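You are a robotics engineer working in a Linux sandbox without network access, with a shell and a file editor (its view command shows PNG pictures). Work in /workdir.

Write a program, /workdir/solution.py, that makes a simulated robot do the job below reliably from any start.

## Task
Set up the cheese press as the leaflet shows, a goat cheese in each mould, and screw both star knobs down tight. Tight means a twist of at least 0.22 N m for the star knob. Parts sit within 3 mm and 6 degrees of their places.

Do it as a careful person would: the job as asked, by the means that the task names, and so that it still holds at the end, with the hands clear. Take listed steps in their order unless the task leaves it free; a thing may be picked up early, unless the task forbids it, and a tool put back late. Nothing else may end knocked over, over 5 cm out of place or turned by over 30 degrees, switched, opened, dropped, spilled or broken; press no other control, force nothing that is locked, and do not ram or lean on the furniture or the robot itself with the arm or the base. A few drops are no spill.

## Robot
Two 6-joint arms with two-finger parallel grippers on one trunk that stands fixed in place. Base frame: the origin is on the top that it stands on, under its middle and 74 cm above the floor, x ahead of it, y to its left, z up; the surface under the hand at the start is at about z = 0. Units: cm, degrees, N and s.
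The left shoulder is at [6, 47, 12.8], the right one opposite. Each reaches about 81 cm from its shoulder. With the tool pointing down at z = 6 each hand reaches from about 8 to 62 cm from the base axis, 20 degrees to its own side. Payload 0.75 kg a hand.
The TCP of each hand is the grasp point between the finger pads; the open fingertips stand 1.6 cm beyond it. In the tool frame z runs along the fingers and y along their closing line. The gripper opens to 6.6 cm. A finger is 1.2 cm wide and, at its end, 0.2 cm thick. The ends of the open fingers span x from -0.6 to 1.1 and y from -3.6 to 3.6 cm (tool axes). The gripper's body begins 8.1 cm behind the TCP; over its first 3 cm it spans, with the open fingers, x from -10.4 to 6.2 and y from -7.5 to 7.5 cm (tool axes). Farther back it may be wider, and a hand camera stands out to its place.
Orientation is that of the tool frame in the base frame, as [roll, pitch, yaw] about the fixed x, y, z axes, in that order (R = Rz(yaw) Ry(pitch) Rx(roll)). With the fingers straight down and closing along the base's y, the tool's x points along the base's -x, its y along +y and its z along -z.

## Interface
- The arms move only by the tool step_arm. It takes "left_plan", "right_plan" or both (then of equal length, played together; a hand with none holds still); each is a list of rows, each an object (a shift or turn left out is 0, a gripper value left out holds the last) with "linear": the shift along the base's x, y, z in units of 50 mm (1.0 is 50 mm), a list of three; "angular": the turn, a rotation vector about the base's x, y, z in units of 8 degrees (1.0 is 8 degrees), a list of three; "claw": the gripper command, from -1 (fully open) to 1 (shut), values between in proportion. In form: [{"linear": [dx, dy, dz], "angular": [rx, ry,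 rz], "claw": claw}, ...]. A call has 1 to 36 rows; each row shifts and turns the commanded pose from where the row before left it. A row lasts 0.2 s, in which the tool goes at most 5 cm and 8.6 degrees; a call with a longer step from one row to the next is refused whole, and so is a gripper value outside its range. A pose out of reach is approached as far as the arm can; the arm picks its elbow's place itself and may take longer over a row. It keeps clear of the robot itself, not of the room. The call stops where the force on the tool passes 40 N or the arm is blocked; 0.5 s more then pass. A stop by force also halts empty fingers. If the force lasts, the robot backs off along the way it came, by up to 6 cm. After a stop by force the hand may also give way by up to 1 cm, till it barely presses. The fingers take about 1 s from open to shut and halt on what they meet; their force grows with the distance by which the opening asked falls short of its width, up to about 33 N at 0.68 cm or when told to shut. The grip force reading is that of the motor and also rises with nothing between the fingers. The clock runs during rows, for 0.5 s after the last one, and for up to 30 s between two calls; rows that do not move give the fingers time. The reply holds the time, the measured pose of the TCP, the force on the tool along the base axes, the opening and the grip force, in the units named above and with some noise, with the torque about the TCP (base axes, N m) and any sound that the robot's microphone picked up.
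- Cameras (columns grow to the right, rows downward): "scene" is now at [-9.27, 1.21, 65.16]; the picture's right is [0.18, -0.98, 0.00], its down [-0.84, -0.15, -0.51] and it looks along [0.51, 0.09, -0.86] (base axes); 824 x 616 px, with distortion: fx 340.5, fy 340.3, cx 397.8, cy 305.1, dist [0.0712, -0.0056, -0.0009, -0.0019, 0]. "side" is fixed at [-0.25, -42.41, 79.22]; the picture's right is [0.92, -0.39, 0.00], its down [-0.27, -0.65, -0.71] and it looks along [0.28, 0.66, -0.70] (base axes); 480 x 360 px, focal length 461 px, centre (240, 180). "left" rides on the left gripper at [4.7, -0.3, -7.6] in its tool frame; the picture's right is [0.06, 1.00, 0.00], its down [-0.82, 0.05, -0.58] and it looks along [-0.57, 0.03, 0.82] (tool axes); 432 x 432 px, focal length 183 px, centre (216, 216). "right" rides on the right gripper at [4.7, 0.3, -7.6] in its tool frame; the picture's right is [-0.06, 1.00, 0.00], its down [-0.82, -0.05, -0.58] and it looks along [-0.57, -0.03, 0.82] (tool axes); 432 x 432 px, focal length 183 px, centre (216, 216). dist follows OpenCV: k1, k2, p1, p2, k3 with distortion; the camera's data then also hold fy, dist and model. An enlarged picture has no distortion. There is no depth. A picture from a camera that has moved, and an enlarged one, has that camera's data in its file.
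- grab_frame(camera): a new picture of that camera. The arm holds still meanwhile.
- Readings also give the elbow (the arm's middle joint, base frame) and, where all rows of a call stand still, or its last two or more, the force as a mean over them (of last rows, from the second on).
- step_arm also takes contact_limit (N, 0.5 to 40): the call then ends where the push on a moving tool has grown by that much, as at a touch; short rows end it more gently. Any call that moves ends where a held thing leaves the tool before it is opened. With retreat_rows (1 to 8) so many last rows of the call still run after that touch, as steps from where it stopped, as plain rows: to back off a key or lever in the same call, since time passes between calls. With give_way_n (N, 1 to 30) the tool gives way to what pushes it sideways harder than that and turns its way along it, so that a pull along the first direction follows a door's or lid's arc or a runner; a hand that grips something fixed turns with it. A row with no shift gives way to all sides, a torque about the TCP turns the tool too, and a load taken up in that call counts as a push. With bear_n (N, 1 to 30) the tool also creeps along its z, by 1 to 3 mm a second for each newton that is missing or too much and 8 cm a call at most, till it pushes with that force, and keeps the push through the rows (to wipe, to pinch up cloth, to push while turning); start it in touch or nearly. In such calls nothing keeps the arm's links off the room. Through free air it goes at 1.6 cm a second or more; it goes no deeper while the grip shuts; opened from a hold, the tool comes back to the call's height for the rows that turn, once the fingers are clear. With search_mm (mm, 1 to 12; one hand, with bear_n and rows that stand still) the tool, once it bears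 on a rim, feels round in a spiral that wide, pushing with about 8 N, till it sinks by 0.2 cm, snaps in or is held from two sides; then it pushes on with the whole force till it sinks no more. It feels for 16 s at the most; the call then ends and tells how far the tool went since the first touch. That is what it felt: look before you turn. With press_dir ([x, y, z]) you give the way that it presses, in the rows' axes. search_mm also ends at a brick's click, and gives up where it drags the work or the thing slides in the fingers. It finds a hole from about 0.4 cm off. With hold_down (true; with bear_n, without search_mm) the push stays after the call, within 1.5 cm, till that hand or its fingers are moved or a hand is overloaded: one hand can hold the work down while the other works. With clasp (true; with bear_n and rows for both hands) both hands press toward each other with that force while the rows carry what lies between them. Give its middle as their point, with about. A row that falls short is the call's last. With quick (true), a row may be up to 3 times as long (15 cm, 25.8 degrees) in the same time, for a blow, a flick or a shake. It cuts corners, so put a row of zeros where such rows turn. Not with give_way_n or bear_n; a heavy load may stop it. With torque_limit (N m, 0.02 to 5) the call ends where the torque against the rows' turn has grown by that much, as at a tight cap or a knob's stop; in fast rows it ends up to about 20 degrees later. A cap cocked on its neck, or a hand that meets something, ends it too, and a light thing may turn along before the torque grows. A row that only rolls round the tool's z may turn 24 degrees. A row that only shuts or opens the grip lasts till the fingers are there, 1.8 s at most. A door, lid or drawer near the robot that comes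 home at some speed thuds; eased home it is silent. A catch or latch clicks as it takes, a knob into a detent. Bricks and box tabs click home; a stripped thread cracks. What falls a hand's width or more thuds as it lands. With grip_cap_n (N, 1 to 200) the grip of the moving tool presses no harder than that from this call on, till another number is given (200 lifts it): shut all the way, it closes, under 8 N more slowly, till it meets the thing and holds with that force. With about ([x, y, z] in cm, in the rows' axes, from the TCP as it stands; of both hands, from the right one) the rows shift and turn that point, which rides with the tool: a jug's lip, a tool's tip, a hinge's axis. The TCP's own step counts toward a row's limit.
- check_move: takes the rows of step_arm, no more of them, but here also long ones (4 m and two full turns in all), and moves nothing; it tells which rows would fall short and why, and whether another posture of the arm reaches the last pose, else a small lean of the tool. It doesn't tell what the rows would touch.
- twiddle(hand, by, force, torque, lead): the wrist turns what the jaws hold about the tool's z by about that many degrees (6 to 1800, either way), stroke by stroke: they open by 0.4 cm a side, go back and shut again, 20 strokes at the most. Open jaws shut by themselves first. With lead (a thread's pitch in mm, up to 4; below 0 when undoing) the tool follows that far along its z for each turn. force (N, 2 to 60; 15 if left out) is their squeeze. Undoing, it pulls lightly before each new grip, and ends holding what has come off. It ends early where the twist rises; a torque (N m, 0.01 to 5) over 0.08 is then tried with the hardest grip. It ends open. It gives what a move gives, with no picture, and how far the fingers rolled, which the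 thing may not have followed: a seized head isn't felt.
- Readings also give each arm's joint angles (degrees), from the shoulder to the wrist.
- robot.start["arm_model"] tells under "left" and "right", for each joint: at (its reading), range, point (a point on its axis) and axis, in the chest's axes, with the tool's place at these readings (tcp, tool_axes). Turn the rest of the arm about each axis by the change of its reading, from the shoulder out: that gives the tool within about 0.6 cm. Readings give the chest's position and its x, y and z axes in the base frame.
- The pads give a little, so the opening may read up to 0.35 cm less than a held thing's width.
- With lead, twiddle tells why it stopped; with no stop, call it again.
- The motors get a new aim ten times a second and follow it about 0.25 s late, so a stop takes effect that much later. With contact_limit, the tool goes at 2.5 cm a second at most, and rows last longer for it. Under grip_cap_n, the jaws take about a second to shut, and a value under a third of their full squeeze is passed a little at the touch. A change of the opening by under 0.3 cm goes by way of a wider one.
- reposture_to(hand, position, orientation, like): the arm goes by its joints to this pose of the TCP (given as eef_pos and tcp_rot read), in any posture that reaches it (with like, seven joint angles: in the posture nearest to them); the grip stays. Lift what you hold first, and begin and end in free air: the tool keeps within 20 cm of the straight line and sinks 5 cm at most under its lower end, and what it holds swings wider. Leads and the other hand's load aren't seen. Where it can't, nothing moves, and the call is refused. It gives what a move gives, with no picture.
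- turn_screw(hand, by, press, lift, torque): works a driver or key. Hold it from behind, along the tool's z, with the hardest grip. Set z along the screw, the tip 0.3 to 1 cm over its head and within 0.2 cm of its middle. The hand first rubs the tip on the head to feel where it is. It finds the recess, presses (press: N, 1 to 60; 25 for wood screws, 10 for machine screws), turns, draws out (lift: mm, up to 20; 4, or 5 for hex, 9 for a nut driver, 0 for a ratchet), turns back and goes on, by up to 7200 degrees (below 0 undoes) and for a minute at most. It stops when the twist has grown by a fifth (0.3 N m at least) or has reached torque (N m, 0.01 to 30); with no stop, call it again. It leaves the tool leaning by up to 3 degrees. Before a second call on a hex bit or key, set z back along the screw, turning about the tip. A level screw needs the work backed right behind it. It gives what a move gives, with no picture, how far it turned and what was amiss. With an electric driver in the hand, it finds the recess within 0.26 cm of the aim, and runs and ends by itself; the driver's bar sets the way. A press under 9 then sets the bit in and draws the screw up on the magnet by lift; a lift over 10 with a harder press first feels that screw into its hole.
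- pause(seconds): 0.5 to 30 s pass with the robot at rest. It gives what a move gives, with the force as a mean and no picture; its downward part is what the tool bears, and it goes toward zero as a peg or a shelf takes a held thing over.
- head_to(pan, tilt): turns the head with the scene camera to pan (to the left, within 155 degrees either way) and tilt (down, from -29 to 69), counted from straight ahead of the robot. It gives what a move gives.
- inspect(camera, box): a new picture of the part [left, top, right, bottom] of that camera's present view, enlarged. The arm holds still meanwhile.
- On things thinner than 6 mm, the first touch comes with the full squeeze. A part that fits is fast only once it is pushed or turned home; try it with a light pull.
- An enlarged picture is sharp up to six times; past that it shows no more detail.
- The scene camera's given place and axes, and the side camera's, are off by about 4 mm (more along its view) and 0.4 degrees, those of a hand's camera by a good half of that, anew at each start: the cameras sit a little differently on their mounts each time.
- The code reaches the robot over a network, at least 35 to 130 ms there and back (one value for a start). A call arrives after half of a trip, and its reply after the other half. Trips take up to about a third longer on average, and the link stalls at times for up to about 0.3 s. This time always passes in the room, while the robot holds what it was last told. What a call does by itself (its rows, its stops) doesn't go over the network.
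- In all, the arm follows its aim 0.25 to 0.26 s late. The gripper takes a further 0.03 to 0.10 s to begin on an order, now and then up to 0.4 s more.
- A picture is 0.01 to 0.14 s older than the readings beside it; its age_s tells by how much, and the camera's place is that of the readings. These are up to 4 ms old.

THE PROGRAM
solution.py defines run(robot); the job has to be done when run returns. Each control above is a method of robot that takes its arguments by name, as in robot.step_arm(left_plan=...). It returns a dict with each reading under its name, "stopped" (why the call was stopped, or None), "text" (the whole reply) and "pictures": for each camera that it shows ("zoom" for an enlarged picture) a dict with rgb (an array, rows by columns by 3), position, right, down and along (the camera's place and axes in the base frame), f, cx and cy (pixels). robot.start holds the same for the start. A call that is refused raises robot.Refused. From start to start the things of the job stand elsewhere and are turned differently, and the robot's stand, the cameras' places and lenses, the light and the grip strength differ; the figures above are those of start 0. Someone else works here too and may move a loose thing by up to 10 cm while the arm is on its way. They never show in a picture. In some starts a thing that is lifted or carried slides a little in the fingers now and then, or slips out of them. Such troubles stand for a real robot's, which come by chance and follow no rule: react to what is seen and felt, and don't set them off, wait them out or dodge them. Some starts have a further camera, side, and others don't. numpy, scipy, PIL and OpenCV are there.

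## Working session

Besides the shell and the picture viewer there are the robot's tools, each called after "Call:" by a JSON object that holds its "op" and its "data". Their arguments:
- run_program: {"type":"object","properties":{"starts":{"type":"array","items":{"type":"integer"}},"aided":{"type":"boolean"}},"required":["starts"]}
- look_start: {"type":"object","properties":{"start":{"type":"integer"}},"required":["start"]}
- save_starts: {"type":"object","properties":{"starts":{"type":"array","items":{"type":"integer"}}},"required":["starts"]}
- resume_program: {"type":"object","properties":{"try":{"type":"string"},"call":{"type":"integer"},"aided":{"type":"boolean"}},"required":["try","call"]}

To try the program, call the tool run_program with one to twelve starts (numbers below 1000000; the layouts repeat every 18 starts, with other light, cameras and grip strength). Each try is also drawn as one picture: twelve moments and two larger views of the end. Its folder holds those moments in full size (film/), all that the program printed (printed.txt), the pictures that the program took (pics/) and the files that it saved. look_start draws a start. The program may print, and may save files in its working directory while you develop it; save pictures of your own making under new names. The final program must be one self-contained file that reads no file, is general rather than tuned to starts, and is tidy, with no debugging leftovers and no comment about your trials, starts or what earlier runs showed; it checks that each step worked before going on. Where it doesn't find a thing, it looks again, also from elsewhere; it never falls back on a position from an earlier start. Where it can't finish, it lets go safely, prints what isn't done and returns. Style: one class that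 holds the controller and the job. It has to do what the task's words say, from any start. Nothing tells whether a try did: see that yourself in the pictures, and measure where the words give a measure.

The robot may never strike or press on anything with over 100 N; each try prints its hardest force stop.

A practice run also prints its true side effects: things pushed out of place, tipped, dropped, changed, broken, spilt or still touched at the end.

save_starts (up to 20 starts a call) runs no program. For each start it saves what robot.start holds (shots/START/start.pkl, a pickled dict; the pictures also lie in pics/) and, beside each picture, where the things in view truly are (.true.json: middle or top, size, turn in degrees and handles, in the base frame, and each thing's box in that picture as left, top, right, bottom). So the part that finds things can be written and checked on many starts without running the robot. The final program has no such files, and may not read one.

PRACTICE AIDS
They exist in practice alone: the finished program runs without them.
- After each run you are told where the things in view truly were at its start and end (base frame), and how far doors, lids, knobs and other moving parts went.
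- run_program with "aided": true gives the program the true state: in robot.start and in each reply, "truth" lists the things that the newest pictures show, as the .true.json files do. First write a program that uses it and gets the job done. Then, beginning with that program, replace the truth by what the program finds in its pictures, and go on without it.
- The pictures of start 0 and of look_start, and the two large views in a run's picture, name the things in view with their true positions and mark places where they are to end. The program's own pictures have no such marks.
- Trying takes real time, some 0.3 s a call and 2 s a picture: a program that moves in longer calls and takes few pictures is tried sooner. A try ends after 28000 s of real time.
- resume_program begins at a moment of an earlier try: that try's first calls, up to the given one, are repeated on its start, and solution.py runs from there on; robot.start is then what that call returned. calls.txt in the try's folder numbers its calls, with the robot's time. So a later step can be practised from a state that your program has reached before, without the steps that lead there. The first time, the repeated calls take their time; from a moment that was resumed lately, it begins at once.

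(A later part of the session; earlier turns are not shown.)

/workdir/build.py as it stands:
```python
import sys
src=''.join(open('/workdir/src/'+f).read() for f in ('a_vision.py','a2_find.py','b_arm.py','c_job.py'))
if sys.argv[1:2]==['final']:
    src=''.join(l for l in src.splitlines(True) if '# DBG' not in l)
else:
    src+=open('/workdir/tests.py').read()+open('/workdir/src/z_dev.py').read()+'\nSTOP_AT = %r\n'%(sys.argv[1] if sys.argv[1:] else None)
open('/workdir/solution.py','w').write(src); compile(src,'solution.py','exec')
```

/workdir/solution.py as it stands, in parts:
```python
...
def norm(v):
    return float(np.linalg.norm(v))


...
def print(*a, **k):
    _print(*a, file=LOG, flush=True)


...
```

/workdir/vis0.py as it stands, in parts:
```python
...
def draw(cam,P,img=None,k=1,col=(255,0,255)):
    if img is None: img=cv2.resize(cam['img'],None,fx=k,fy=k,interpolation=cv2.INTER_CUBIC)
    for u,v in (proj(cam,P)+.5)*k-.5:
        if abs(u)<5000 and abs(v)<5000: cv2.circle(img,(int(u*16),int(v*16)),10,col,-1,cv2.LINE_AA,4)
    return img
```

```bash
cd /workdir; python3 build.py final; cp solution.py final_033.py; cp -r src src_033; md5sum solution.py; diff final_031.py solution.py; grep -c "open(\|DBG\|pickle\|self.log\|self.draw(\|truth\|self.local" solution.py
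```

```text
f1fa9e411255b8a900843b069da7cc3a  solution.py
1061a1062
> FOLLOWER_PLAY = 0.13
1828a1830,1844
>     def draw_mould(self, arm, slot, turn):
>         """With the held follower inside it, draws a mould that its cheese has pushed aside back toward its place."""
>         mould, cheese = slot.on.part, next(s.part for s in self.slots if s.on is slot.on)
>         share = 0.3 * np.clip((cheese.T - mould.T)[:2, 3], -0.2, 0.2)
>         for k in range(10):
>             off = drift_of(slot.on) + share
>             way = -off * (1 + FOLLOWER_PLAY / norm(off)) if norm(off) > (0.06 if k else 0.1) and k < 7 else np.zeros(2)
>             if not way.any() and norm((arm.held.T - mould.T)[:2, 3]) < 0.1:
>                 break
>             goal = shifted(over_seat(slot, turn, drop_for(slot, arm.grip)), (*way, 0))
>             self.play(arm, self.line(arm, goal @ arm.grip))
>             lead = (arm.held.T - mould.T)[:2, 3]
>             for part in (mould, cheese):
>                 part.T = shifted(part.T, (*lead * (1 - FOLLOWER_PLAY / max(norm(lead), FOLLOWER_PLAY)), 0))
> 
1853a1870,1871
>             if left <= 0.33 and slot.on and kind == 'follower':
>                 self.draw_mould(arm, slot, turn)
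0
```

Call:
{"op": "run_program", "data": {"starts": [278,279,280,281,282,283,284,285,286,287], "aided": false}}

```text
start 278: the program ran to its end; ended at 1336 s after 1344 calls; force stops 1, the hardest at 40 N; side effects: none; picture: runs/033_start278/film.png
truly, at the start (base frame, cm): press base middle [16.9, 3.4, 9.4], turned -74.0 degrees; drain plate middle [33.0, 0.2, 1.5], turned -94.0 degrees; cheese mould middle [16.7, 26.0, 2.8], turned -65.0 degrees; goat cheese middle [19.0, 36.3, 3.1], turned -89.0 degrees; follower middle [20.3, 46.6, 2.0], turned -64.0 degrees; cheese mould middle [25.5, 26.5, 2.8], turned -69.0 degrees; goat cheese middle [27.0, 36.5, 3.1], turned -89.0 degrees; follower middle [28.7, 45.3, 2.0], turned -94.0 degrees; cheese mould middle [34.4, 26.5, 2.8], turned -97.0 degrees; goat cheese middle [35.0, 36.7, 3.1], turned -89.0 degrees; follower middle [37.0, 49.8, 2.0], turned -118.0 degrees; press bar middle [46.5, -0.2, 0.8], turned -91.0 degrees; spring collar middle [29.6, -21.0, 0.4], turned -103.0 degrees; spring collar middle [40.2, 3.6, 0.4], turned -81.0 degrees; spring middle [39.6, 15.4, 1.8], turned -123.0 degrees; spring collar middle [40.7, -1.5, 0.4], turned -90.0 degrees
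truly, at the end (base frame, cm): press base middle [18.1, 3.5, 9.4], turned -79.0 degrees; drain plate middle [18.1, 3.5, 3.8], turned -79.0 degrees; cheese mould middle [18.1, 3.6, 5.5], turned -113.0 degrees; goat cheese middle [16.8, 10.0, 5.0], turned -151.0 degrees; follower middle [16.8, 9.9, 8.9], turned -145.0 degrees; cheese mould middle [19.4, -2.9, 5.5], turned -148.0 degrees; goat cheese middle [18.0, 3.7, 5.0], turned -127.0 degrees; follower middle [19.5, -2.9, 8.9], turned -175.0 degrees; cheese mould middle [16.8, 10.0, 5.5], turned -178.0 degrees; goat cheese middle [19.4, -2.8, 5.0], turned -152.0 degrees; follower middle [18.1, 3.5, 8.9], turned 162.0 degrees; press bar middle [18.1, 3.5, 11.7], turned -79.0 degrees; spring collar middle [20.9, -9.7, 12.9], turned -46.0 degrees; spring collar middle [15.4, 16.7, 17.3], turned -112.0 degrees; spring middle [20.8, -9.7, 15.1], turned -139.0 degrees; spring collar middle [20.8, -9.7, 17.3], turned -109.0 degrees
Trouble: the right arm was stopped: stopped in row 1 (right hand): the force on the tool passed its limit at 40 N (the readings are from after the stop); the commanded pose is now the measured one.
Trouble: the knob does not sit in its place.

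start 279: the program ran to its end; ended at 1302 s after 1208 calls; force stops 0; side effects: none; picture: runs/033_start279/film.png
truly, at the start (base frame, cm): press base middle [20.5, 5.4, 9.4], turned -95.0 degrees; drain plate middle [33.2, -2.2, 1.5], turned -92.0 degrees; cheese mould middle [8.5, 15.8, 2.8], turned -107.0 degrees; goat cheese middle [19.1, 36.1, 3.1], turned -89.0 degrees; follower middle [19.7, 49.9, 2.0], turned -103.0 degrees; cheese mould middle [26.9, 26.1, 2.8], turned -93.0 degrees; goat cheese middle [27.1, 36.2, 3.1], turned -89.0 degrees; follower middle [28.7, 47.9, 2.0], turned -86.0 degrees; cheese mould middle [35.8, 25.8, 2.8], turned -80.0 degrees; goat cheese middle [35.1, 36.4, 3.1], turned -89.0 degrees; follower middle [46.1, 42.0, 2.0], turned -109.0 degrees; press bar middle [47.0, 0.0, 0.8], turned -93.0 degrees; spring collar middle [37.5, -16.8, 0.4], turned -60.0 degrees; spring collar middle [40.7, 3.9, 0.4], turned -94.0 degrees; spring middle [38.4, 14.2, 1.8], turned -90.0 degrees; spring collar middle [40.1, -1.5, 0.4], turned -84.0 degrees
truly, at the end (base frame, cm): press base middle [20.3, 5.2, 9.4], turned -96.0 degrees; drain plate middle [20.3, 5.2, 3.8], turned -96.0 degrees; cheese mould middle [19.7, -1.3, 5.5], turned -67.0 degrees; goat cheese middle [20.3, 5.2, 5.0], turned -108.0 degrees; follower middle [20.9, 11.6, 8.9], turned 176.0 degrees; cheese mould middle [20.9, 11.7, 5.5], turned -82.0 degrees; goat cheese middle [19.8, -1.4, 5.0], turned -138.0 degrees; follower middle [19.7, -1.2, 8.9], turned -165.0 degrees; cheese mould middle [20.3, 5.1, 5.5], turned -110.0 degrees; goat cheese middle [21.1, 11.8, 5.0], turned -144.0 degrees; follower middle [20.3, 5.2, 8.9], turned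 167.0 degrees; press bar middle [20.3, 5.1, 11.7], turned -95.0 degrees; spring collar middle [19.0, -8.2, 12.9], turned -29.0 degrees; spring collar middle [21.6, 18.6, 17.3], turned -127.0 degrees; spring middle [19.0, -8.4, 15.1], turned -74.0 degrees; spring collar middle [19.0, -8.3, 17.3], turned -30.0 degrees

start 280: the program ran to its end; ended at 1229 s after 1185 calls; force stops 0; side effects: none; picture: runs/033_start280/film.png
truly, at the start (base frame, cm): press base middle [20.0, 4.7, 9.4], turned -98.0 degrees; drain plate middle [34.1, 0.3, 1.5], turned -91.0 degrees; cheese mould middle [16.1, 25.5, 2.8], turned -86.0 degrees; goat cheese middle [21.3, 36.7, 3.1], turned -91.0 degrees; follower middle [10.4, 35.1, 2.0], turned -76.0 degrees; cheese mould middle [26.9, 25.7, 2.8], turned -82.0 degrees; goat cheese middle [29.3, 36.6, 3.1], turned -91.0 degrees; follower middle [28.1, 45.4, 2.0], turned -73.0 degrees; cheese mould middle [35.4, 25.3, 2.8], turned -111.0 degrees; goat cheese middle [37.3, 36.4, 3.1], turned -91.0 degrees; follower middle [37.8, 49.0, 2.0], turned -118.0 degrees; press bar middle [47.5, 3.3, 0.8], turned -90.0 degrees; spring collar middle [34.9, -20.0, 0.4], turned -82.0 degrees; spring collar middle [42.3, 3.6, 0.4], turned -100.0 degrees; spring middle [43.1, 14.6, 1.8], turned -76.0 degrees; spring collar middle [29.7, -16.1, 0.4], turned -122.0 degrees
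truly, at the end (base frame, cm): press base middle [20.5, 4.7, 9.4], turned -97.0 degrees; drain plate middle [20.5, 4.7, 3.9], turned -97.0 degrees; cheese mould middle [20.5, 4.7, 5.5], turned -66.0 degrees; goat cheese middle [21.4, 11.2, 5.0], turned -126.0 degrees; follower middle [21.3, 11.2, 8.9], turned -68.0 degrees; cheese mould middle [21.3, 11.3, 5.5], turned -75.0 degrees; goat cheese middle [20.5, 4.8, 5.0], turned -128.0 degrees; follower middle [20.4, 4.7, 8.9], turned -141.0 degrees; cheese mould middle [19.7, -1.8, 5.5], turned -133.0 degrees; goat cheese middle [19.7, -1.8, 5.0], turned -149.0 degrees; follower middle [19.7, -1.7, 8.9], turned 160.0 degrees; press bar middle [20.4, 4.7, 11.7], turned -97.0 degrees; spring collar middle [18.8, -8.7, 12.9], turned -44.0 degrees; spring collar middle [22.1, 18.2, 12.9], turned -154.0 degrees; spring middle [18.8, -8.8, 15.1], turned -90.0 degrees; spring collar middle [18.8, -8.8, 17.3], turned -84.0 degrees

start 281: the program ran to its end; ended at 1550 s after 1746 calls; force stops 0; side effects: none; picture: runs/033_start281/film.png
truly, at the start (base frame, cm): press base middle [19.4, 4.1, 9.4], turned -96.0 degrees; drain plate middle [34.5, -4.1, 1.5], turned -91.0 degrees; cheese mould middle [12.8, 25.0, 2.8], turned -87.0 degrees; goat cheese middle [20.0, 36.0, 3.1], turned -92.0 degrees; follower middle [18.6, 47.3, 2.0], turned -121.0 degrees; cheese mould middle [28.8, 25.1, 2.8], turned -83.0 degrees; goat cheese middle [28.0, 35.7, 3.1], turned -92.0 degrees; follower middle [30.1, 47.8, 2.0], turned -91.0 degrees; cheese mould middle [36.8, 24.9, 2.8], turned -106.0 degrees; goat cheese middle [36.0, 35.5, 3.1], turned -92.0 degrees; follower middle [45.4, 39.7,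 2.0], turned -77.0 degrees; press bar middle [47.0, 4.5, 0.8], turned -90.0 degrees; spring collar middle [27.9, -22.7, 0.4], turned -98.0 degrees; spring collar middle [42.0, 2.9, 0.4], turned -93.0 degrees; spring middle [36.2, 15.0, 1.8], turned -99.0 degrees; spring collar middle [42.0, -2.1, 0.4], turned -74.0 degrees
truly, at the end (base frame, cm): press base middle [18.9, 4.5, 9.4], turned -99.0 degrees; drain plate middle [18.9, 4.4, 3.8], turned -99.0 degrees; cheese mould middle [18.8, 4.4, 5.5], turned -83.0 degrees; goat cheese middle [18.8, 4.5, 5.0], turned -116.0 degrees; follower middle [19.9, 10.8, 8.9], turned 165.0 degrees; cheese mould middle [17.8, -2.0, 5.5], turned -92.0 degrees; goat cheese middle [17.7, -2.0, 5.0], turned -144.0 degrees; follower middle [17.8, -1.9, 8.9], turned -176.0 degrees; cheese mould middle [19.9, 10.9, 5.5], turned -145.0 degrees; goat cheese middle [19.9, 11.0, 5.0], turned -149.0 degrees; follower middle [18.8, 4.4, 8.9], turned -164.0 degrees; press bar middle [18.8, 4.4, 11.7], turned -99.0 degrees; spring collar middle [16.9, -8.9, 12.9], turned -63.0 degrees; spring collar middle [20.9, 17.9, 17.3], turned -148.0 degrees; spring middle [20.9, 17.7, 15.1], turned -137.0 degrees; spring collar middle [16.8, -8.9, 17.3], turned -68.0 degrees
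Trouble: the bar did not go into its place.
Trouble: the bar has turned in the fingers.

start 282: the program ran to its end; ended at 1251 s after 1236 calls; force stops 0; side effects: none; picture: runs/033_start282/film.png
truly, at the start (base frame, cm): press base middle [21.7, 2.9, 9.4], turned -94.0 degrees; drain plate middle [34.2, -0.4, 1.5], turned -88.0 degrees; cheese mould middle [6.1, 15.6, 2.8], turned -127.0 degrees; goat cheese middle [24.9, 35.5, 3.1], turned -91.0 degrees; follower middle [19.9, 49.3, 2.0], turned -98.0 degrees; cheese mould middle [29.1, 24.9, 2.8], turned -76.0 degrees; goat cheese middle [32.9, 35.3, 3.1], turned -91.0 degrees; follower middle [27.4, 44.7, 2.0], turned -71.0 degrees; cheese mould middle [37.7, 26.4, 2.8], turned -83.0 degrees; goat cheese middle [40.9, 35.2, 3.1], turned -91.0 degrees; follower middle [41.4, 46.8, 2.0], turned -115.0 degrees; press bar middle [45.9, 3.8, 0.8], turned -90.0 degrees; spring collar middle [37.7, -14.7, 0.4], turned -81.0 degrees; spring collar middle [40.8, 3.8, 0.4], turned -90.0 degrees; spring middle [40.8, 13.7, 1.8], turned -91.0 degrees; spring collar middle [40.7, -1.2, 0.4], turned -92.0 degrees
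truly, at the end (base frame, cm): press base middle [21.5, 2.7, 9.4], turned -95.0 degrees; drain plate middle [21.6, 2.7, 3.9], turned -95.0 degrees; cheese mould middle [22.2, 9.3, 5.5], turned -96.0 degrees; goat cheese middle [20.9, -3.9, 5.0], turned -140.0 degrees; follower middle [22.2, 9.2, 8.9], turned -174.0 degrees; cheese mould middle [20.9, -3.9, 5.5], turned -83.0 degrees; goat cheese middle [22.0, 9.3, 5.0], turned -124.0 degrees; follower middle [21.5, 2.7, 8.9], turned -140.0 degrees; cheese mould middle [21.5, 2.7, 5.5], turned -119.0 degrees; goat cheese middle [21.4, 2.7, 5.0], turned -141.0 degrees; follower middle [20.8, -3.9, 8.9], turned 166.0 degrees; press bar middle [21.5, 2.7, 11.7], turned -96.0 degrees; spring collar middle [20.2, -10.7, 12.9], turned -27.0 degrees; spring collar middle [22.8, 16.2, 17.3], turned -111.0 degrees; spring middle [20.2, -10.9, 15.1], turned -88.0 degrees; spring collar middle [20.2, -10.9, 17.3], turned -59.0 degrees
Trouble: the mould has slipped out of the fingers.

start 283: the program ran to its end; ended at 1293 s after 1267 calls; force stops 0; side effects: none; picture: runs/033_start283/film.png
truly, at the start (base frame, cm): press base middle [17.8, 5.7, 9.4], turned -94.0 degrees; drain plate middle [31.1, -4.6, 1.5], turned -84.0 degrees; cheese mould middle [14.5, 27.6, 2.8], turned -93.0 degrees; goat cheese middle [21.7, 36.6, 3.1], turned -91.0 degrees; follower middle [19.1, 49.1, 2.0], turned -125.0 degrees; cheese mould middle [23.7, 26.4, 2.8], turned -92.0 degrees; goat cheese middle [29.7, 36.4, 3.1], turned -91.0 degrees; follower middle [30.0, 46.7, 2.0], turned -87.0 degrees; cheese mould middle [35.6, 25.2, 2.8], turned -92.0 degrees; goat cheese middle [37.7, 36.2, 3.1],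 turned -91.0 degrees; follower middle [38.9, 46.2, 2.0], turned -74.0 degrees; press bar middle [47.0, 4.5, 0.8], turned -90.0 degrees; spring collar middle [41.4, -11.9, 0.4], turned -93.0 degrees; spring collar middle [39.6, 1.5, 0.4], turned -97.0 degrees; spring middle [31.1, 11.7, 1.8], turned -114.0 degrees; spring collar middle [41.6, -3.9, 0.4], turned -83.0 degrees
truly, at the end (base frame, cm): press base middle [18.4, 5.7, 9.4], turned -95.0 degrees; drain plate middle [18.4, 5.7, 3.9], turned -95.0 degrees; cheese mould middle [19.0, 12.2, 5.5], turned -122.0 degrees; goat cheese middle [18.4, 5.8, 5.0], turned -138.0 degrees; follower middle [19.0, 12.1, 8.9], turned 157.0 degrees; cheese mould middle [18.5, 5.7, 5.5], turned -82.0 degrees; goat cheese middle [19.1, 12.1, 5.0], turned -124.0 degrees; follower middle [17.7, -0.8, 8.9], turned 178.0 degrees; cheese mould middle [17.8, -0.8, 5.5], turned -98.0 degrees; goat cheese middle [17.9, -0.9, 5.0], turned -159.0 degrees; follower middle [18.4, 5.7, 8.9], turned -155.0 degrees; press bar middle [18.4, 5.6, 11.7], turned -95.0 degrees; spring collar middle [17.1, -7.8, 12.9], turned -54.0 degrees; spring collar middle [19.6, 19.2, 17.3], turned -87.0 degrees; spring middle [19.6, 19.2, 15.1], turned -121.0 degrees; spring collar middle [17.1, -7.9, 17.3], turned -29.0 degrees
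Trouble: the mould is not where it was.
Trouble: the mould does not sit in its place.

start 284: the program ran to its end; ended at 1266 s after 1230 calls; force stops 0; side effects: none; picture: runs/033_start284/film.png
truly, at the start (base frame, cm): press base middle [21.9, 1.3, 9.4], turned -87.0 degrees; drain plate middle [33.6, -1.4, 1.5], turned -86.0 degrees; cheese mould middle [10.9, 25.5, 2.8], turned -115.0 degrees; goat cheese middle [15.0, 36.4, 3.1], turned -90.0 degrees; follower middle [20.6, 49.2, 2.0], turned -66.0 degrees; cheese mould middle [20.2, 22.4, 2.8], turned -98.0 degrees; goat cheese middle [23.0, 36.3, 3.1], turned -90.0 degrees; follower middle [28.9, 46.9, 2.0], turned -120.0 degrees; cheese mould middle [35.1, 25.5, 2.8], turned -86.0 degrees; goat cheese middle [31.0, 36.3, 3.1], turned -90.0 degrees; follower middle [42.8, 47.6, 2.0], turned -121.0 degrees; press bar middle [46.3, 4.0, 0.8], turned -87.0 degrees; spring collar middle [31.6, -19.2, 0.4], turned -119.0 degrees; spring collar middle [40.7, 1.2, 0.4], turned -87.0 degrees; spring middle [38.9, 14.8, 1.8], turned -86.0 degrees; spring collar middle [40.7, -6.3, 0.4], turned -84.0 degrees
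truly, at the end (base frame, cm): press base middle [22.2, 1.2, 9.4], turned -88.0 degrees; drain plate middle [22.2, 1.3, 3.8], turned -88.0 degrees; cheese mould middle [22.5, -5.2, 5.5], turned -82.0 degrees; goat cheese middle [21.7, 7.9, 5.0], turned -163.0 degrees; follower middle [21.9, 7.9, 8.9], turned -136.0 degrees; cheese mould middle [21.9, 7.9, 5.5], turned -110.0 degrees; goat cheese middle [22.6, -5.3, 5.0], turned -129.0 degrees; follower middle [22.2, 1.3, 8.9], turned 153.0 degrees; cheese mould middle [22.2, 1.3, 5.5], turned -113.0 degrees; goat cheese middle [22.1, 1.4, 5.0], turned -100.0 degrees; follower middle [22.5, -5.1, 8.9], turned 167.0 degrees; press bar middle [22.2, 1.3, 11.7], turned -87.0 degrees; spring collar middle [22.8, -12.3, 12.9], turned -42.0 degrees; spring collar middle [21.6, 14.8, 17.3], turned -79.0 degrees; spring middle [22.8, -12.3, 15.1], turned -85.0 degrees; spring collar middle [22.8, -12.3, 17.3], turned -66.0 degrees

start 285: the program ran to its end; ended at 1211 s after 1277 calls; force stops 0; side effects: none; picture: runs/033_start285/film.png
truly, at the start (base frame, cm): press base middle [20.2, 5.6, 9.4], turned -82.0 degrees; drain plate middle [34.1, -1.0, 1.5], turned -93.0 degrees; cheese mould middle [20.7, 27.0, 2.8], turned -86.0 degrees; goat cheese middle [17.2, 35.9, 3.1], turned -90.0 degrees; follower middle [21.6, 50.0, 2.0], turned -78.0 degrees; cheese mould middle [28.2, 27.3, 2.8], turned -95.0 degrees; goat cheese middle [25.2, 36.0, 3.1], turned -90.0 degrees; follower middle [29.9, 45.3, 2.0], turned -107.0 degrees; cheese mould middle [38.6, 25.8, 2.8], turned -93.0 degrees; goat cheese middle [33.2, 36.0, 3.1], turned -90.0 degrees; follower middle [37.1, 49.2, 2.0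], turned -70.0 degrees; press bar middle [45.7, 4.3, 0.8], turned -90.0 degrees; spring collar middle [35.1, -16.9, 0.4], turned -91.0 degrees; spring collar middle [40.9, 2.5, 0.4], turned -90.0 degrees; spring middle [41.0, 13.7, 1.8], turned -99.0 degrees; spring collar middle [40.9, -3.4, 0.4], turned -93.0 degrees
truly, at the end (base frame, cm): press base middle [20.1, 5.7, 9.4], turned -83.0 degrees; drain plate middle [20.1, 5.7, 3.8], turned -84.0 degrees; cheese mould middle [19.4, 12.2, 5.5], turned -77.0 degrees; goat cheese middle [20.2, 5.7, 5.0], turned -111.0 degrees; follower middle [20.2, 5.7, 8.9], turned -161.0 degrees; cheese mould middle [20.2, 5.7, 5.5], turned -120.0 degrees; goat cheese middle [20.9, -0.8, 5.0], turned -125.0 degrees; follower middle [20.9, -0.8, 8.9], turned -174.0 degrees; cheese mould middle [20.9, -0.8, 5.5], turned -100.0 degrees; goat cheese middle [19.4, 12.2, 5.0], turned -128.0 degrees; follower middle [19.4, 12.1, 8.9], turned -125.0 degrees; press bar middle [20.0, 5.7, 11.7], turned -83.0 degrees; spring collar middle [21.7, -7.8, 12.9], turned -40.0 degrees; spring collar middle [18.5, 19.1, 17.3], turned -84.0 degrees; spring middle [21.7, -7.8, 15.1], turned -111.0 degrees; spring collar middle [21.6, -7.8, 17.3], turned -61.0 degrees
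Trouble: the knob is not where it was.

start 286: the program ran to its end; ended at 1605 s after 1721 calls; force stops 0; side effects: none; picture: runs/033_start286/film.png
truly, at the start (base frame, cm): press base middle [21.7, 3.9, 9.4], turned -98.0 degrees; drain plate middle [38.7, 2.5, 1.5], turned -86.0 degrees; cheese mould middle [21.0, 26.9, 2.8], turned -69.0 degrees; goat cheese middle [25.5, 36.0, 3.1], turned -90.0 degrees; follower middle [21.4, 46.6, 2.0], turned -94.0 degrees; cheese mould middle [33.9, 26.3, 2.8], turned -85.0 degrees; goat cheese middle [33.5, 36.0, 3.1], turned -90.0 degrees; follower middle [30.3, 46.1, 2.0], turned -88.0 degrees; cheese mould middle [44.3, 25.8, 2.8], turned -120.0 degrees; goat cheese middle [41.5, 36.0, 3.1], turned -90.0 degrees; follower middle [51.7, 33.4, 2.0], turned -81.0 degrees; press bar middle [52.0, 4.5, 0.8], turned -90.0 degrees; spring collar middle [38.5, -21.1, 0.4], turned -74.0 degrees; spring collar middle [46.0, 3.4, 0.4], turned -104.0 degrees; spring middle [45.1, 13.3, 1.8], turned -86.0 degrees; spring collar middle [36.5, -13.4, 0.4], turned -101.0 degrees
truly, at the end (base frame, cm): press base middle [21.3, 5.0, 9.4], turned -98.0 degrees; drain plate middle [21.3, 5.0, 3.8], turned -98.0 degrees; cheese mould middle [22.2, 11.5, 5.5], turned -88.0 degrees; goat cheese middle [20.3, -1.3, 5.0], turned -124.0 degrees; follower middle [21.3, 4.9, 8.9], turned -177.0 degrees; cheese mould middle [21.3, 4.9, 5.5], turned -123.0 degrees; goat cheese middle [22.3, 11.5, 5.0], turned -141.0 degrees; follower middle [22.3, 11.4, 8.9], turned -156.0 degrees; cheese mould middle [20.3, -1.5, 5.5], turned -138.0 degrees; goat cheese middle [21.4, 4.9, 5.0], turned -157.0 degrees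; follower middle [20.3, -1.5, 8.9], turned -134.0 degrees; press bar middle [21.2, 5.1, 11.7], turned -98.0 degrees; spring collar middle [19.5, -8.5, 17.3], turned -31.0 degrees; spring collar middle [23.0, 18.4, 17.3], turned -121.0 degrees; spring middle [23.0, 18.4, 15.1], turned -93.0 degrees; spring collar middle [19.5, -8.4, 12.9], turned -77.0 degrees
Trouble: the cheese is not where it was.
Trouble: the bar has turned in the fingers.
Trouble: the bar has turned in the fingers.
Trouble: the bar has turned in the fingers.
Trouble: the bar has turned in the fingers.

start 287: the program ran to its end; ended at 1243 s after 1254 calls; force stops 0; side effects: none; picture: runs/033_start287/film.png
truly, at the start (base frame, cm): press base middle [22.6, 0.8, 9.4], turned -91.0 degrees; drain plate middle [34.0, -1.6, 1.5], turned -88.0 degrees; cheese mould middle [21.2, 21.8, 2.8], turned -90.0 degrees; goat cheese middle [21.4, 35.6, 3.1], turned -88.0 degrees; follower middle [20.4, 49.4, 2.0], turned -113.0 degrees; cheese mould middle [28.5, 26.2, 2.8], turned -82.0 degrees; goat cheese middle [29.4, 35.9, 3.1], turned -88.0 degrees; follower middle [27.5, 47.5, 2.0], turned -88.0 degrees; cheese mould middle [41.0, 25.1, 2.8], turned -83.0 degrees; goat cheese middle [37.4, 36.3, 3.1], turned -88.0 degrees; follower middle [34.4, 50.6, 2.0], turned -86.0 degrees; press bar middle [47.0, 4.5, 0.8], turned -90.0 degrees; spring collar middle [33.5, -18.4, 0.4], turned -109.0 degrees; spring collar middle [41.2, 3.6, 0.4], turned -80.0 degrees; spring middle [30.9, 20.2, 1.8], turned -60.0 degrees; spring collar middle [41.8, -1.1, 0.4], turned -91.0 degrees
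truly, at the end (base frame, cm): press base middle [22.6, 0.6, 9.4], turned -90.0 degrees; drain plate middle [22.7, 0.6, 3.9], turned -90.0 degrees; cheese mould middle [22.7, -5.9, 5.5], turned -101.0 degrees; goat cheese middle [22.6, -5.9, 5.0], turned -121.0 degrees; follower middle [22.8, -5.8, 8.9], turned 35.0 degrees; cheese mould middle [22.7, 0.6, 5.5], turned -132.0 degrees; goat cheese middle [22.7, 0.7, 5.0], turned -146.0 degrees; follower middle [22.7, 7.3, 8.9], turned -141.0 degrees; cheese mould middle [22.6, 7.3, 5.5], turned -114.0 degrees; goat cheese middle [22.8, 7.3, 5.0], turned -137.0 degrees; follower middle [22.7, 0.6, 8.9], turned -168.0 degrees; press bar middle [22.7, 0.7, 11.7], turned -90.0 degrees; spring collar middle [22.6, -12.8, 12.9], turned -68.0 degrees; spring collar middle [22.5, 14.1, 17.3], turned -79.0 degrees; spring middle [22.6, 14.1, 15.1], turned -105.0 degrees; spring collar middle [22.6, -12.9, 17.3], turned -95.0 degrees
Trouble: the mould has slipped out of the fingers.
```

```bash
cd /workdir; cat > t59.py <<'EOF'
import numpy as np
# base, bar, plate, moulds, cheeses, followers, parts on the left rod, parts on the right rod
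D={278:((18.1,3.5),(18.1,3.5),(18.1,3.5),[(18.1,3.6),(19.4,-2.9),(16.8,10)],[(16.8,10),(18,3.7),(19.4,-2.8)],[(16.8,9.9),(19.5,-2.9),(18.1,3.5)],[(15.4,16.7)],[(20.9,-9.7),(20.8,-9.7),(20.8,-9.7)]),
279:((20.3,5.2),(20.3,5.1),(20.3,5.2),[(19.7,-1.3),(20.9,11.7),(20.3,5.1)],[(20.3,5.2),(19.8,-1.4),(21.1,11.8)],[(20.9,11.6),(19.7,-1.2),(20.3,5.2)],[(21.6,18.6)],[(19,-8.2),(19,-8.4),(19,-8.3)]),
280:((20.5,4.7),(20.4,4.7),(20.5,4.7),[(20.5,4.7),(21.3,11.3),(19.7,-1.8)],[(21.4,11.2),(20.5,4.8),(19.7,-1.8)],[(21.3,11.2),(20.4,4.7),(19.7,-1.7)],[(22.1,18.2)],[(18.8,-8.7),(18.8,-8.8),(18.8,-8.8)]),
281:((18.9,4.5),(18.8,4.4),(18.9,4.4),[(18.8,4.4),(17.8,-2),(19.9,10.9)],[(18.8,4.5),(17.7,-2),(19.9,11)],[(19.9,10.8),(17.8,-1.9),(18.8,4.4)],[(20.9,17.9),(20.9,17.7)],[(16.9,-8.9),(16.8,-8.9)]),
282:((21.5,2.7),(21.5,2.7),(21.6,2.7),[(22.2,9.3),(20.9,-3.9),(21.5,2.7)],[(20.9,-3.9),(22,9.3),(21.4,2.7)],[(22.2,9.2),(21.5,2.7),(20.8,-3.9)],[(22.8,16.2)],[(20.2,-10.7),(20.2,-10.9),(20.2,-10.9)]),
283:((18.4,5.7),(18.4,5.6),(18.4,5.7),[(19,12.2),(18.5,5.7),(17.8,-.8)],[(18.4,5.8),(19.1,12.1),(17.9,-.9)],[(19,12.1),(17.7,-.8),(18.4,5.7)],[(19.6,19.2),(19.6,19.2)],[(17.1,-7.8),(17.1,-7.9)]),
284:((22.2,1.2),(22.2,1.3),(22.2,1.3),[(22.5,-5.2),(21.9,7.9),(22.2,1.3)],[(21.7,7.9),(22.6,-5.3),(22.1,1.4)],[(21.9,7.9),(22.2,1.3),(22.5,-5.1)],[(21.6,14.8)],[(22.8,-12.3)]*3),
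285:((20.1,5.7),(20,5.7),(20.1,5.7),[(19.4,12.2),(20.2,5.7),(20.9,-.8)],[(20.2,5.7),(20.9,-.8),(19.4,12.2)],[(20.2,5.7),(20.9,-.8),(19.4,12.1)],[(18.5,19.1)],[(21.7,-7.8),(21.7,-7.8),(21.6,-7.8)]),
286:((21.3,5),(21.2,5.1),(21.3,5),[(22.2,11.5),(21.3,4.9),(20.3,-1.5)],[(20.3,-1.3),(22.3,11.5),(21.4,4.9)],[(21.3,4.9),(22.3,11.4),(20.3,-1.5)],[(23,18.4),(23,18.4)],[(19.5,-8.5),(19.5,-8.4)]),
287:((22.6,.6),(22.7,.7),(22.7,.6),[(22.7,-5.9),(22.7,.6),(22.6,7.3)],[(22.6,-5.9),(22.7,.7),(22.8,7.3)],[(22.8,-5.8),(22.7,7.3),(22.7,.6)],[(22.5,14.1),(22.6,14.1)],[(22.6,-12.8),(22.6,-12.9)])}
for s,(b,bar,p,M,C,F,L,R) in D.items():
    l,r=np.mean(L,0),np.mean(R,0);u=(l-r)/np.linalg.norm(l-r)
    for name,c in(('mix ',np.mean([b,b,(l+r)/2,bar],0)),('base',np.array(b))):
        def off(q,step=6.6):
            w=np.array(q)-c;return np.linalg.norm(w-step*round(w@u/step)*u)
        g=[[off(q) for q in G] for G in([p],[bar],M,C,F)]+[[off(q,13.5) for q in L+R]]
        print(s,name,*['%s %.2f'%(n,max(x)) for n,x in zip(('plate','bar','mould','cheese','follower','rod'),g)])
EOF
python3 t59.py; grep -c "Not done" runs/033_start*/printed.txt; python3 - <<'EOF'
import glob,cv2,numpy as np
ims=[]
for d in sorted(glob.glob('/workdir/runs/033_start*')):
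    im=cv2.imread(sorted(glob.glob(d+'/film/*.png'))[-1]);h,w=im.shape[:2]
    c=cv2.resize(im[int(.33*h):int(.75*h),int(.3*w):int(.72*w)],(520,390),interpolation=cv2.INTER_CUBIC)
    cv2.putText(c,d[-3:],(8,26),0,.9,(0,255,255),2);ims.append(c)
ims+=[ims[0]*0]*2
cv2.imwrite('/workdir/ends033.png',np.vstack([np.hstack(ims[k:k+3]) for k in range(0,12,3)]))
EOF
md5sum solution.py final_033.py runs/033_start278/solution.py
```

```text
278 mix  plate 0.00 bar 0.00 mould 0.10 cheese 0.23 follower 0.09 rod 0.08
278 base plate 0.00 bar 0.00 mould 0.10 cheese 0.22 follower 0.09 rod 0.08
279 mix  plate 0.04 bar 0.06 mould 0.11 cheese 0.18 follower 0.21 rod 0.13
279 base plate 0.00 bar 0.10 mould 0.10 cheese 0.17 follower 0.17 rod 0.16
280 mix  plate 0.04 bar 0.06 mould 0.06 cheese 0.15 follower 0.15 rod 0.11
280 base plate 0.00 bar 0.10 mould 0.05 cheese 0.11 follower 0.15 rod 0.12
281 mix  plate 0.07 bar 0.09 mould 0.10 cheese 0.19 follower 0.19 rod 0.11
281 base plate 0.10 bar 0.14 mould 0.14 cheese 0.21 follower 0.23 rod 0.15
282 mix  plate 0.10 bar 0.00 mould 0.08 cheese 0.14 follower 0.09 rod 0.16
282 base plate 0.10 bar 0.00 mould 0.07 cheese 0.14 follower 0.10 rod 0.16
283 mix  plate 0.03 bar 0.07 mould 0.12 cheese 0.18 follower 0.14 rod 0.13
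283 base plate 0.00 bar 0.10 mould 0.10 cheese 0.20 follower 0.17 rod 0.17
284 mix  plate 0.06 bar 0.06 mould 0.16 cheese 0.22 follower 0.26 rod 0.08
284 base plate 0.10 bar 0.10 mould 0.19 cheese 0.23 follower 0.29 rod 0.11
285 mix  plate 0.03 bar 0.07 mould 0.13 cheese 0.13 follower 0.17 rod 0.09
285 base plate 0.00 bar 0.10 mould 0.10 cheese 0.10 follower 0.17 rod 0.12
286 mix  plate 0.04 bar 0.10 mould 0.12 cheese 0.25 follower 0.25 rod 0.13
286 base plate 0.00 bar 0.14 mould 0.15 cheese 0.29 follower 0.21 rod 0.13
287 mix  plate 0.09 bar 0.11 mould 0.10 cheese 0.21 follower 0.24 rod 0.10
287 base plate 0.10 bar 0.14 mould 0.13 cheese 0.23 follower 0.27 rod 0.10
runs/033_start278/printed.txt:0
runs/033_start279/printed.txt:0
runs/033_start280/printed.txt:0
runs/033_start281/printed.txt:0
runs/033_start282/printed.txt:0
runs/033_start283/printed.txt:0
runs/033_start284/printed.txt:0
runs/033_start285/printed.txt:0
runs/033_start286/printed.txt:0
runs/033_start287/printed.txt:0
f1fa9e411255b8a900843b069da7cc3a  solution.py
f1fa9e411255b8a900843b069da7cc3a  final_033.py
f1fa9e411255b8a900843b069da7cc3a  runs/033_start278/solution.py
```

View /workdir/ends033.png

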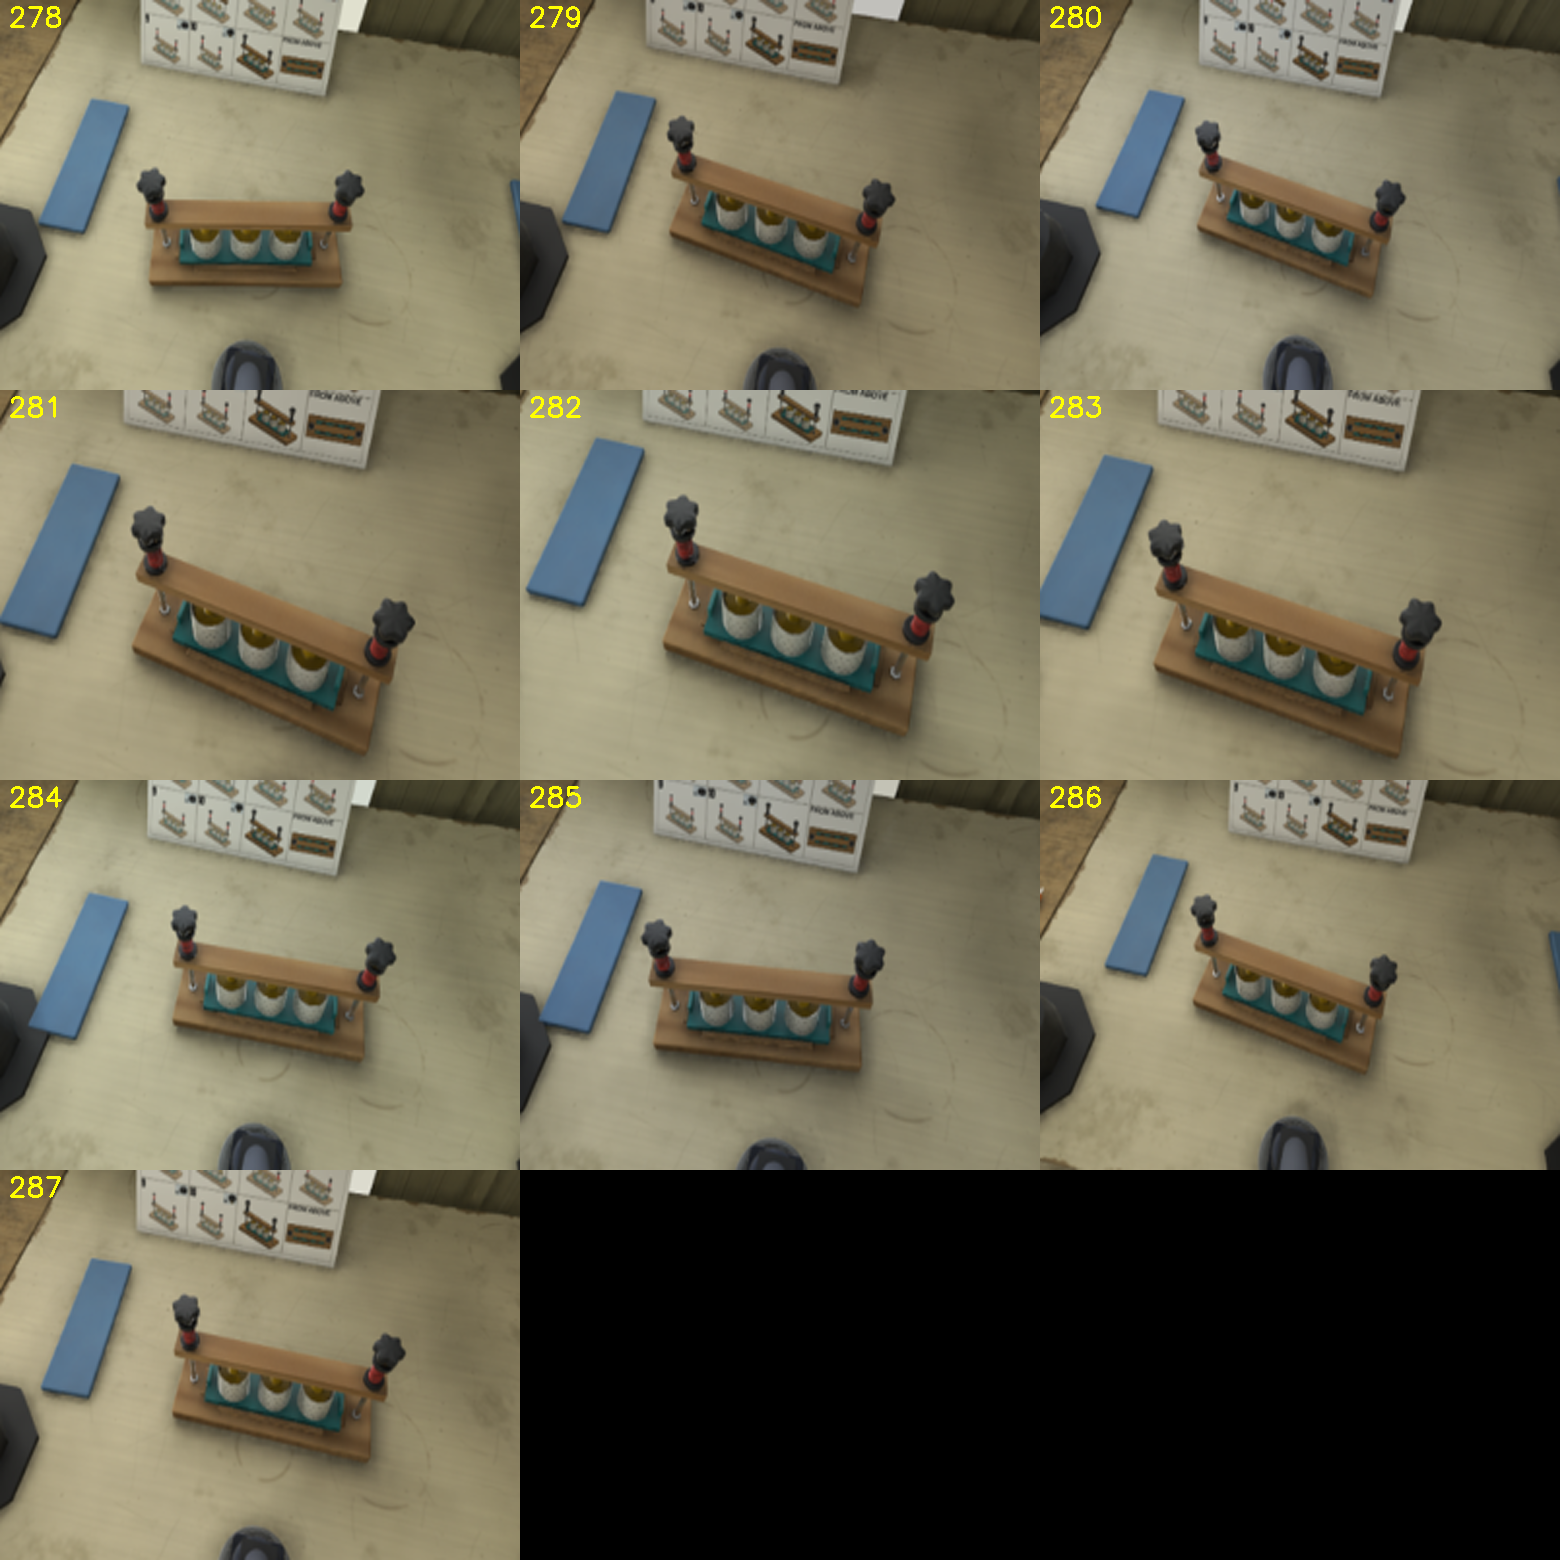

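View /workdir/runs/033_start278/film.png

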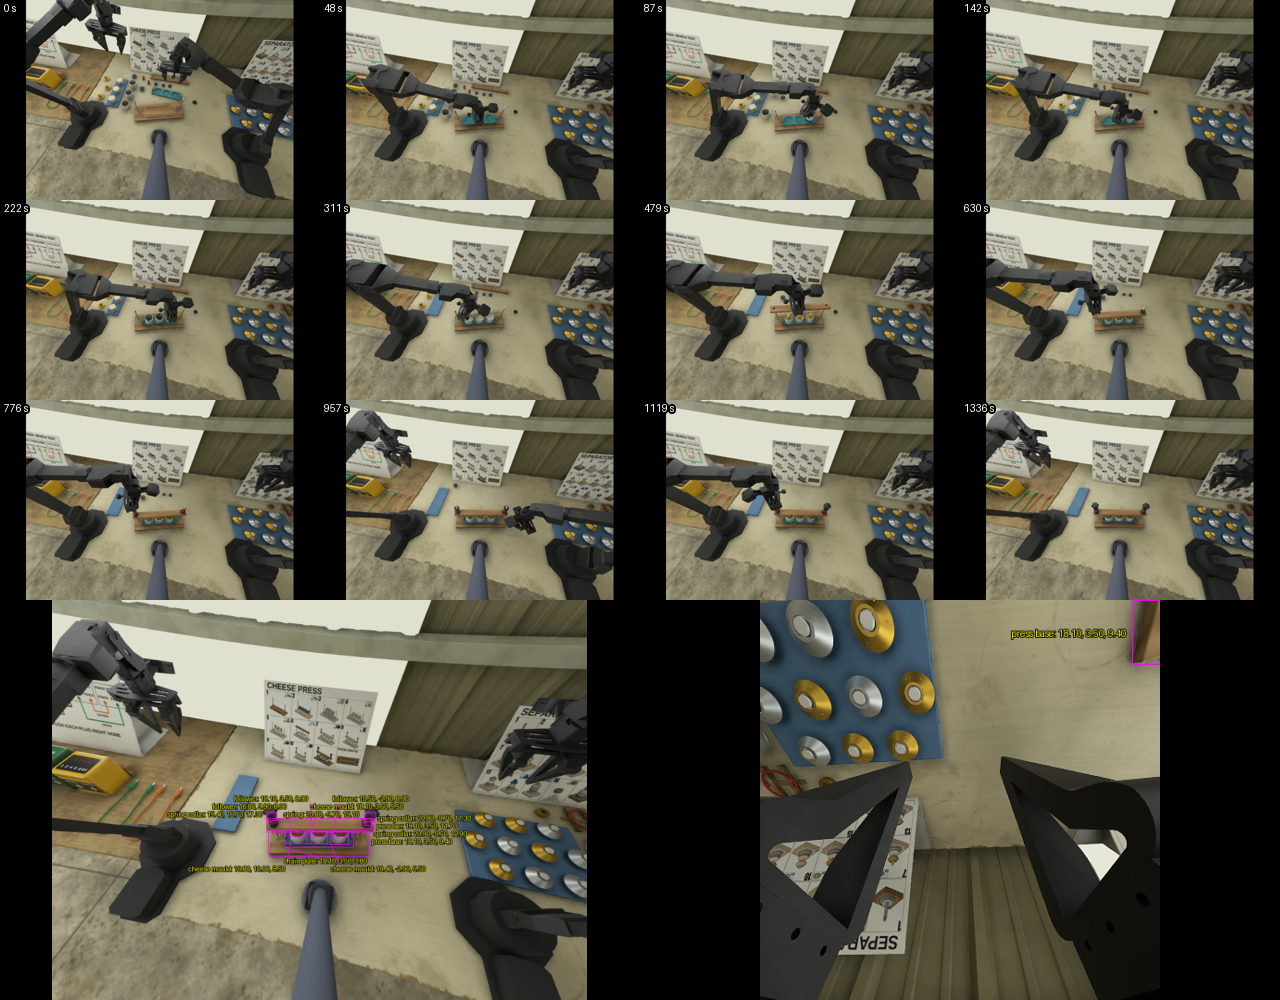

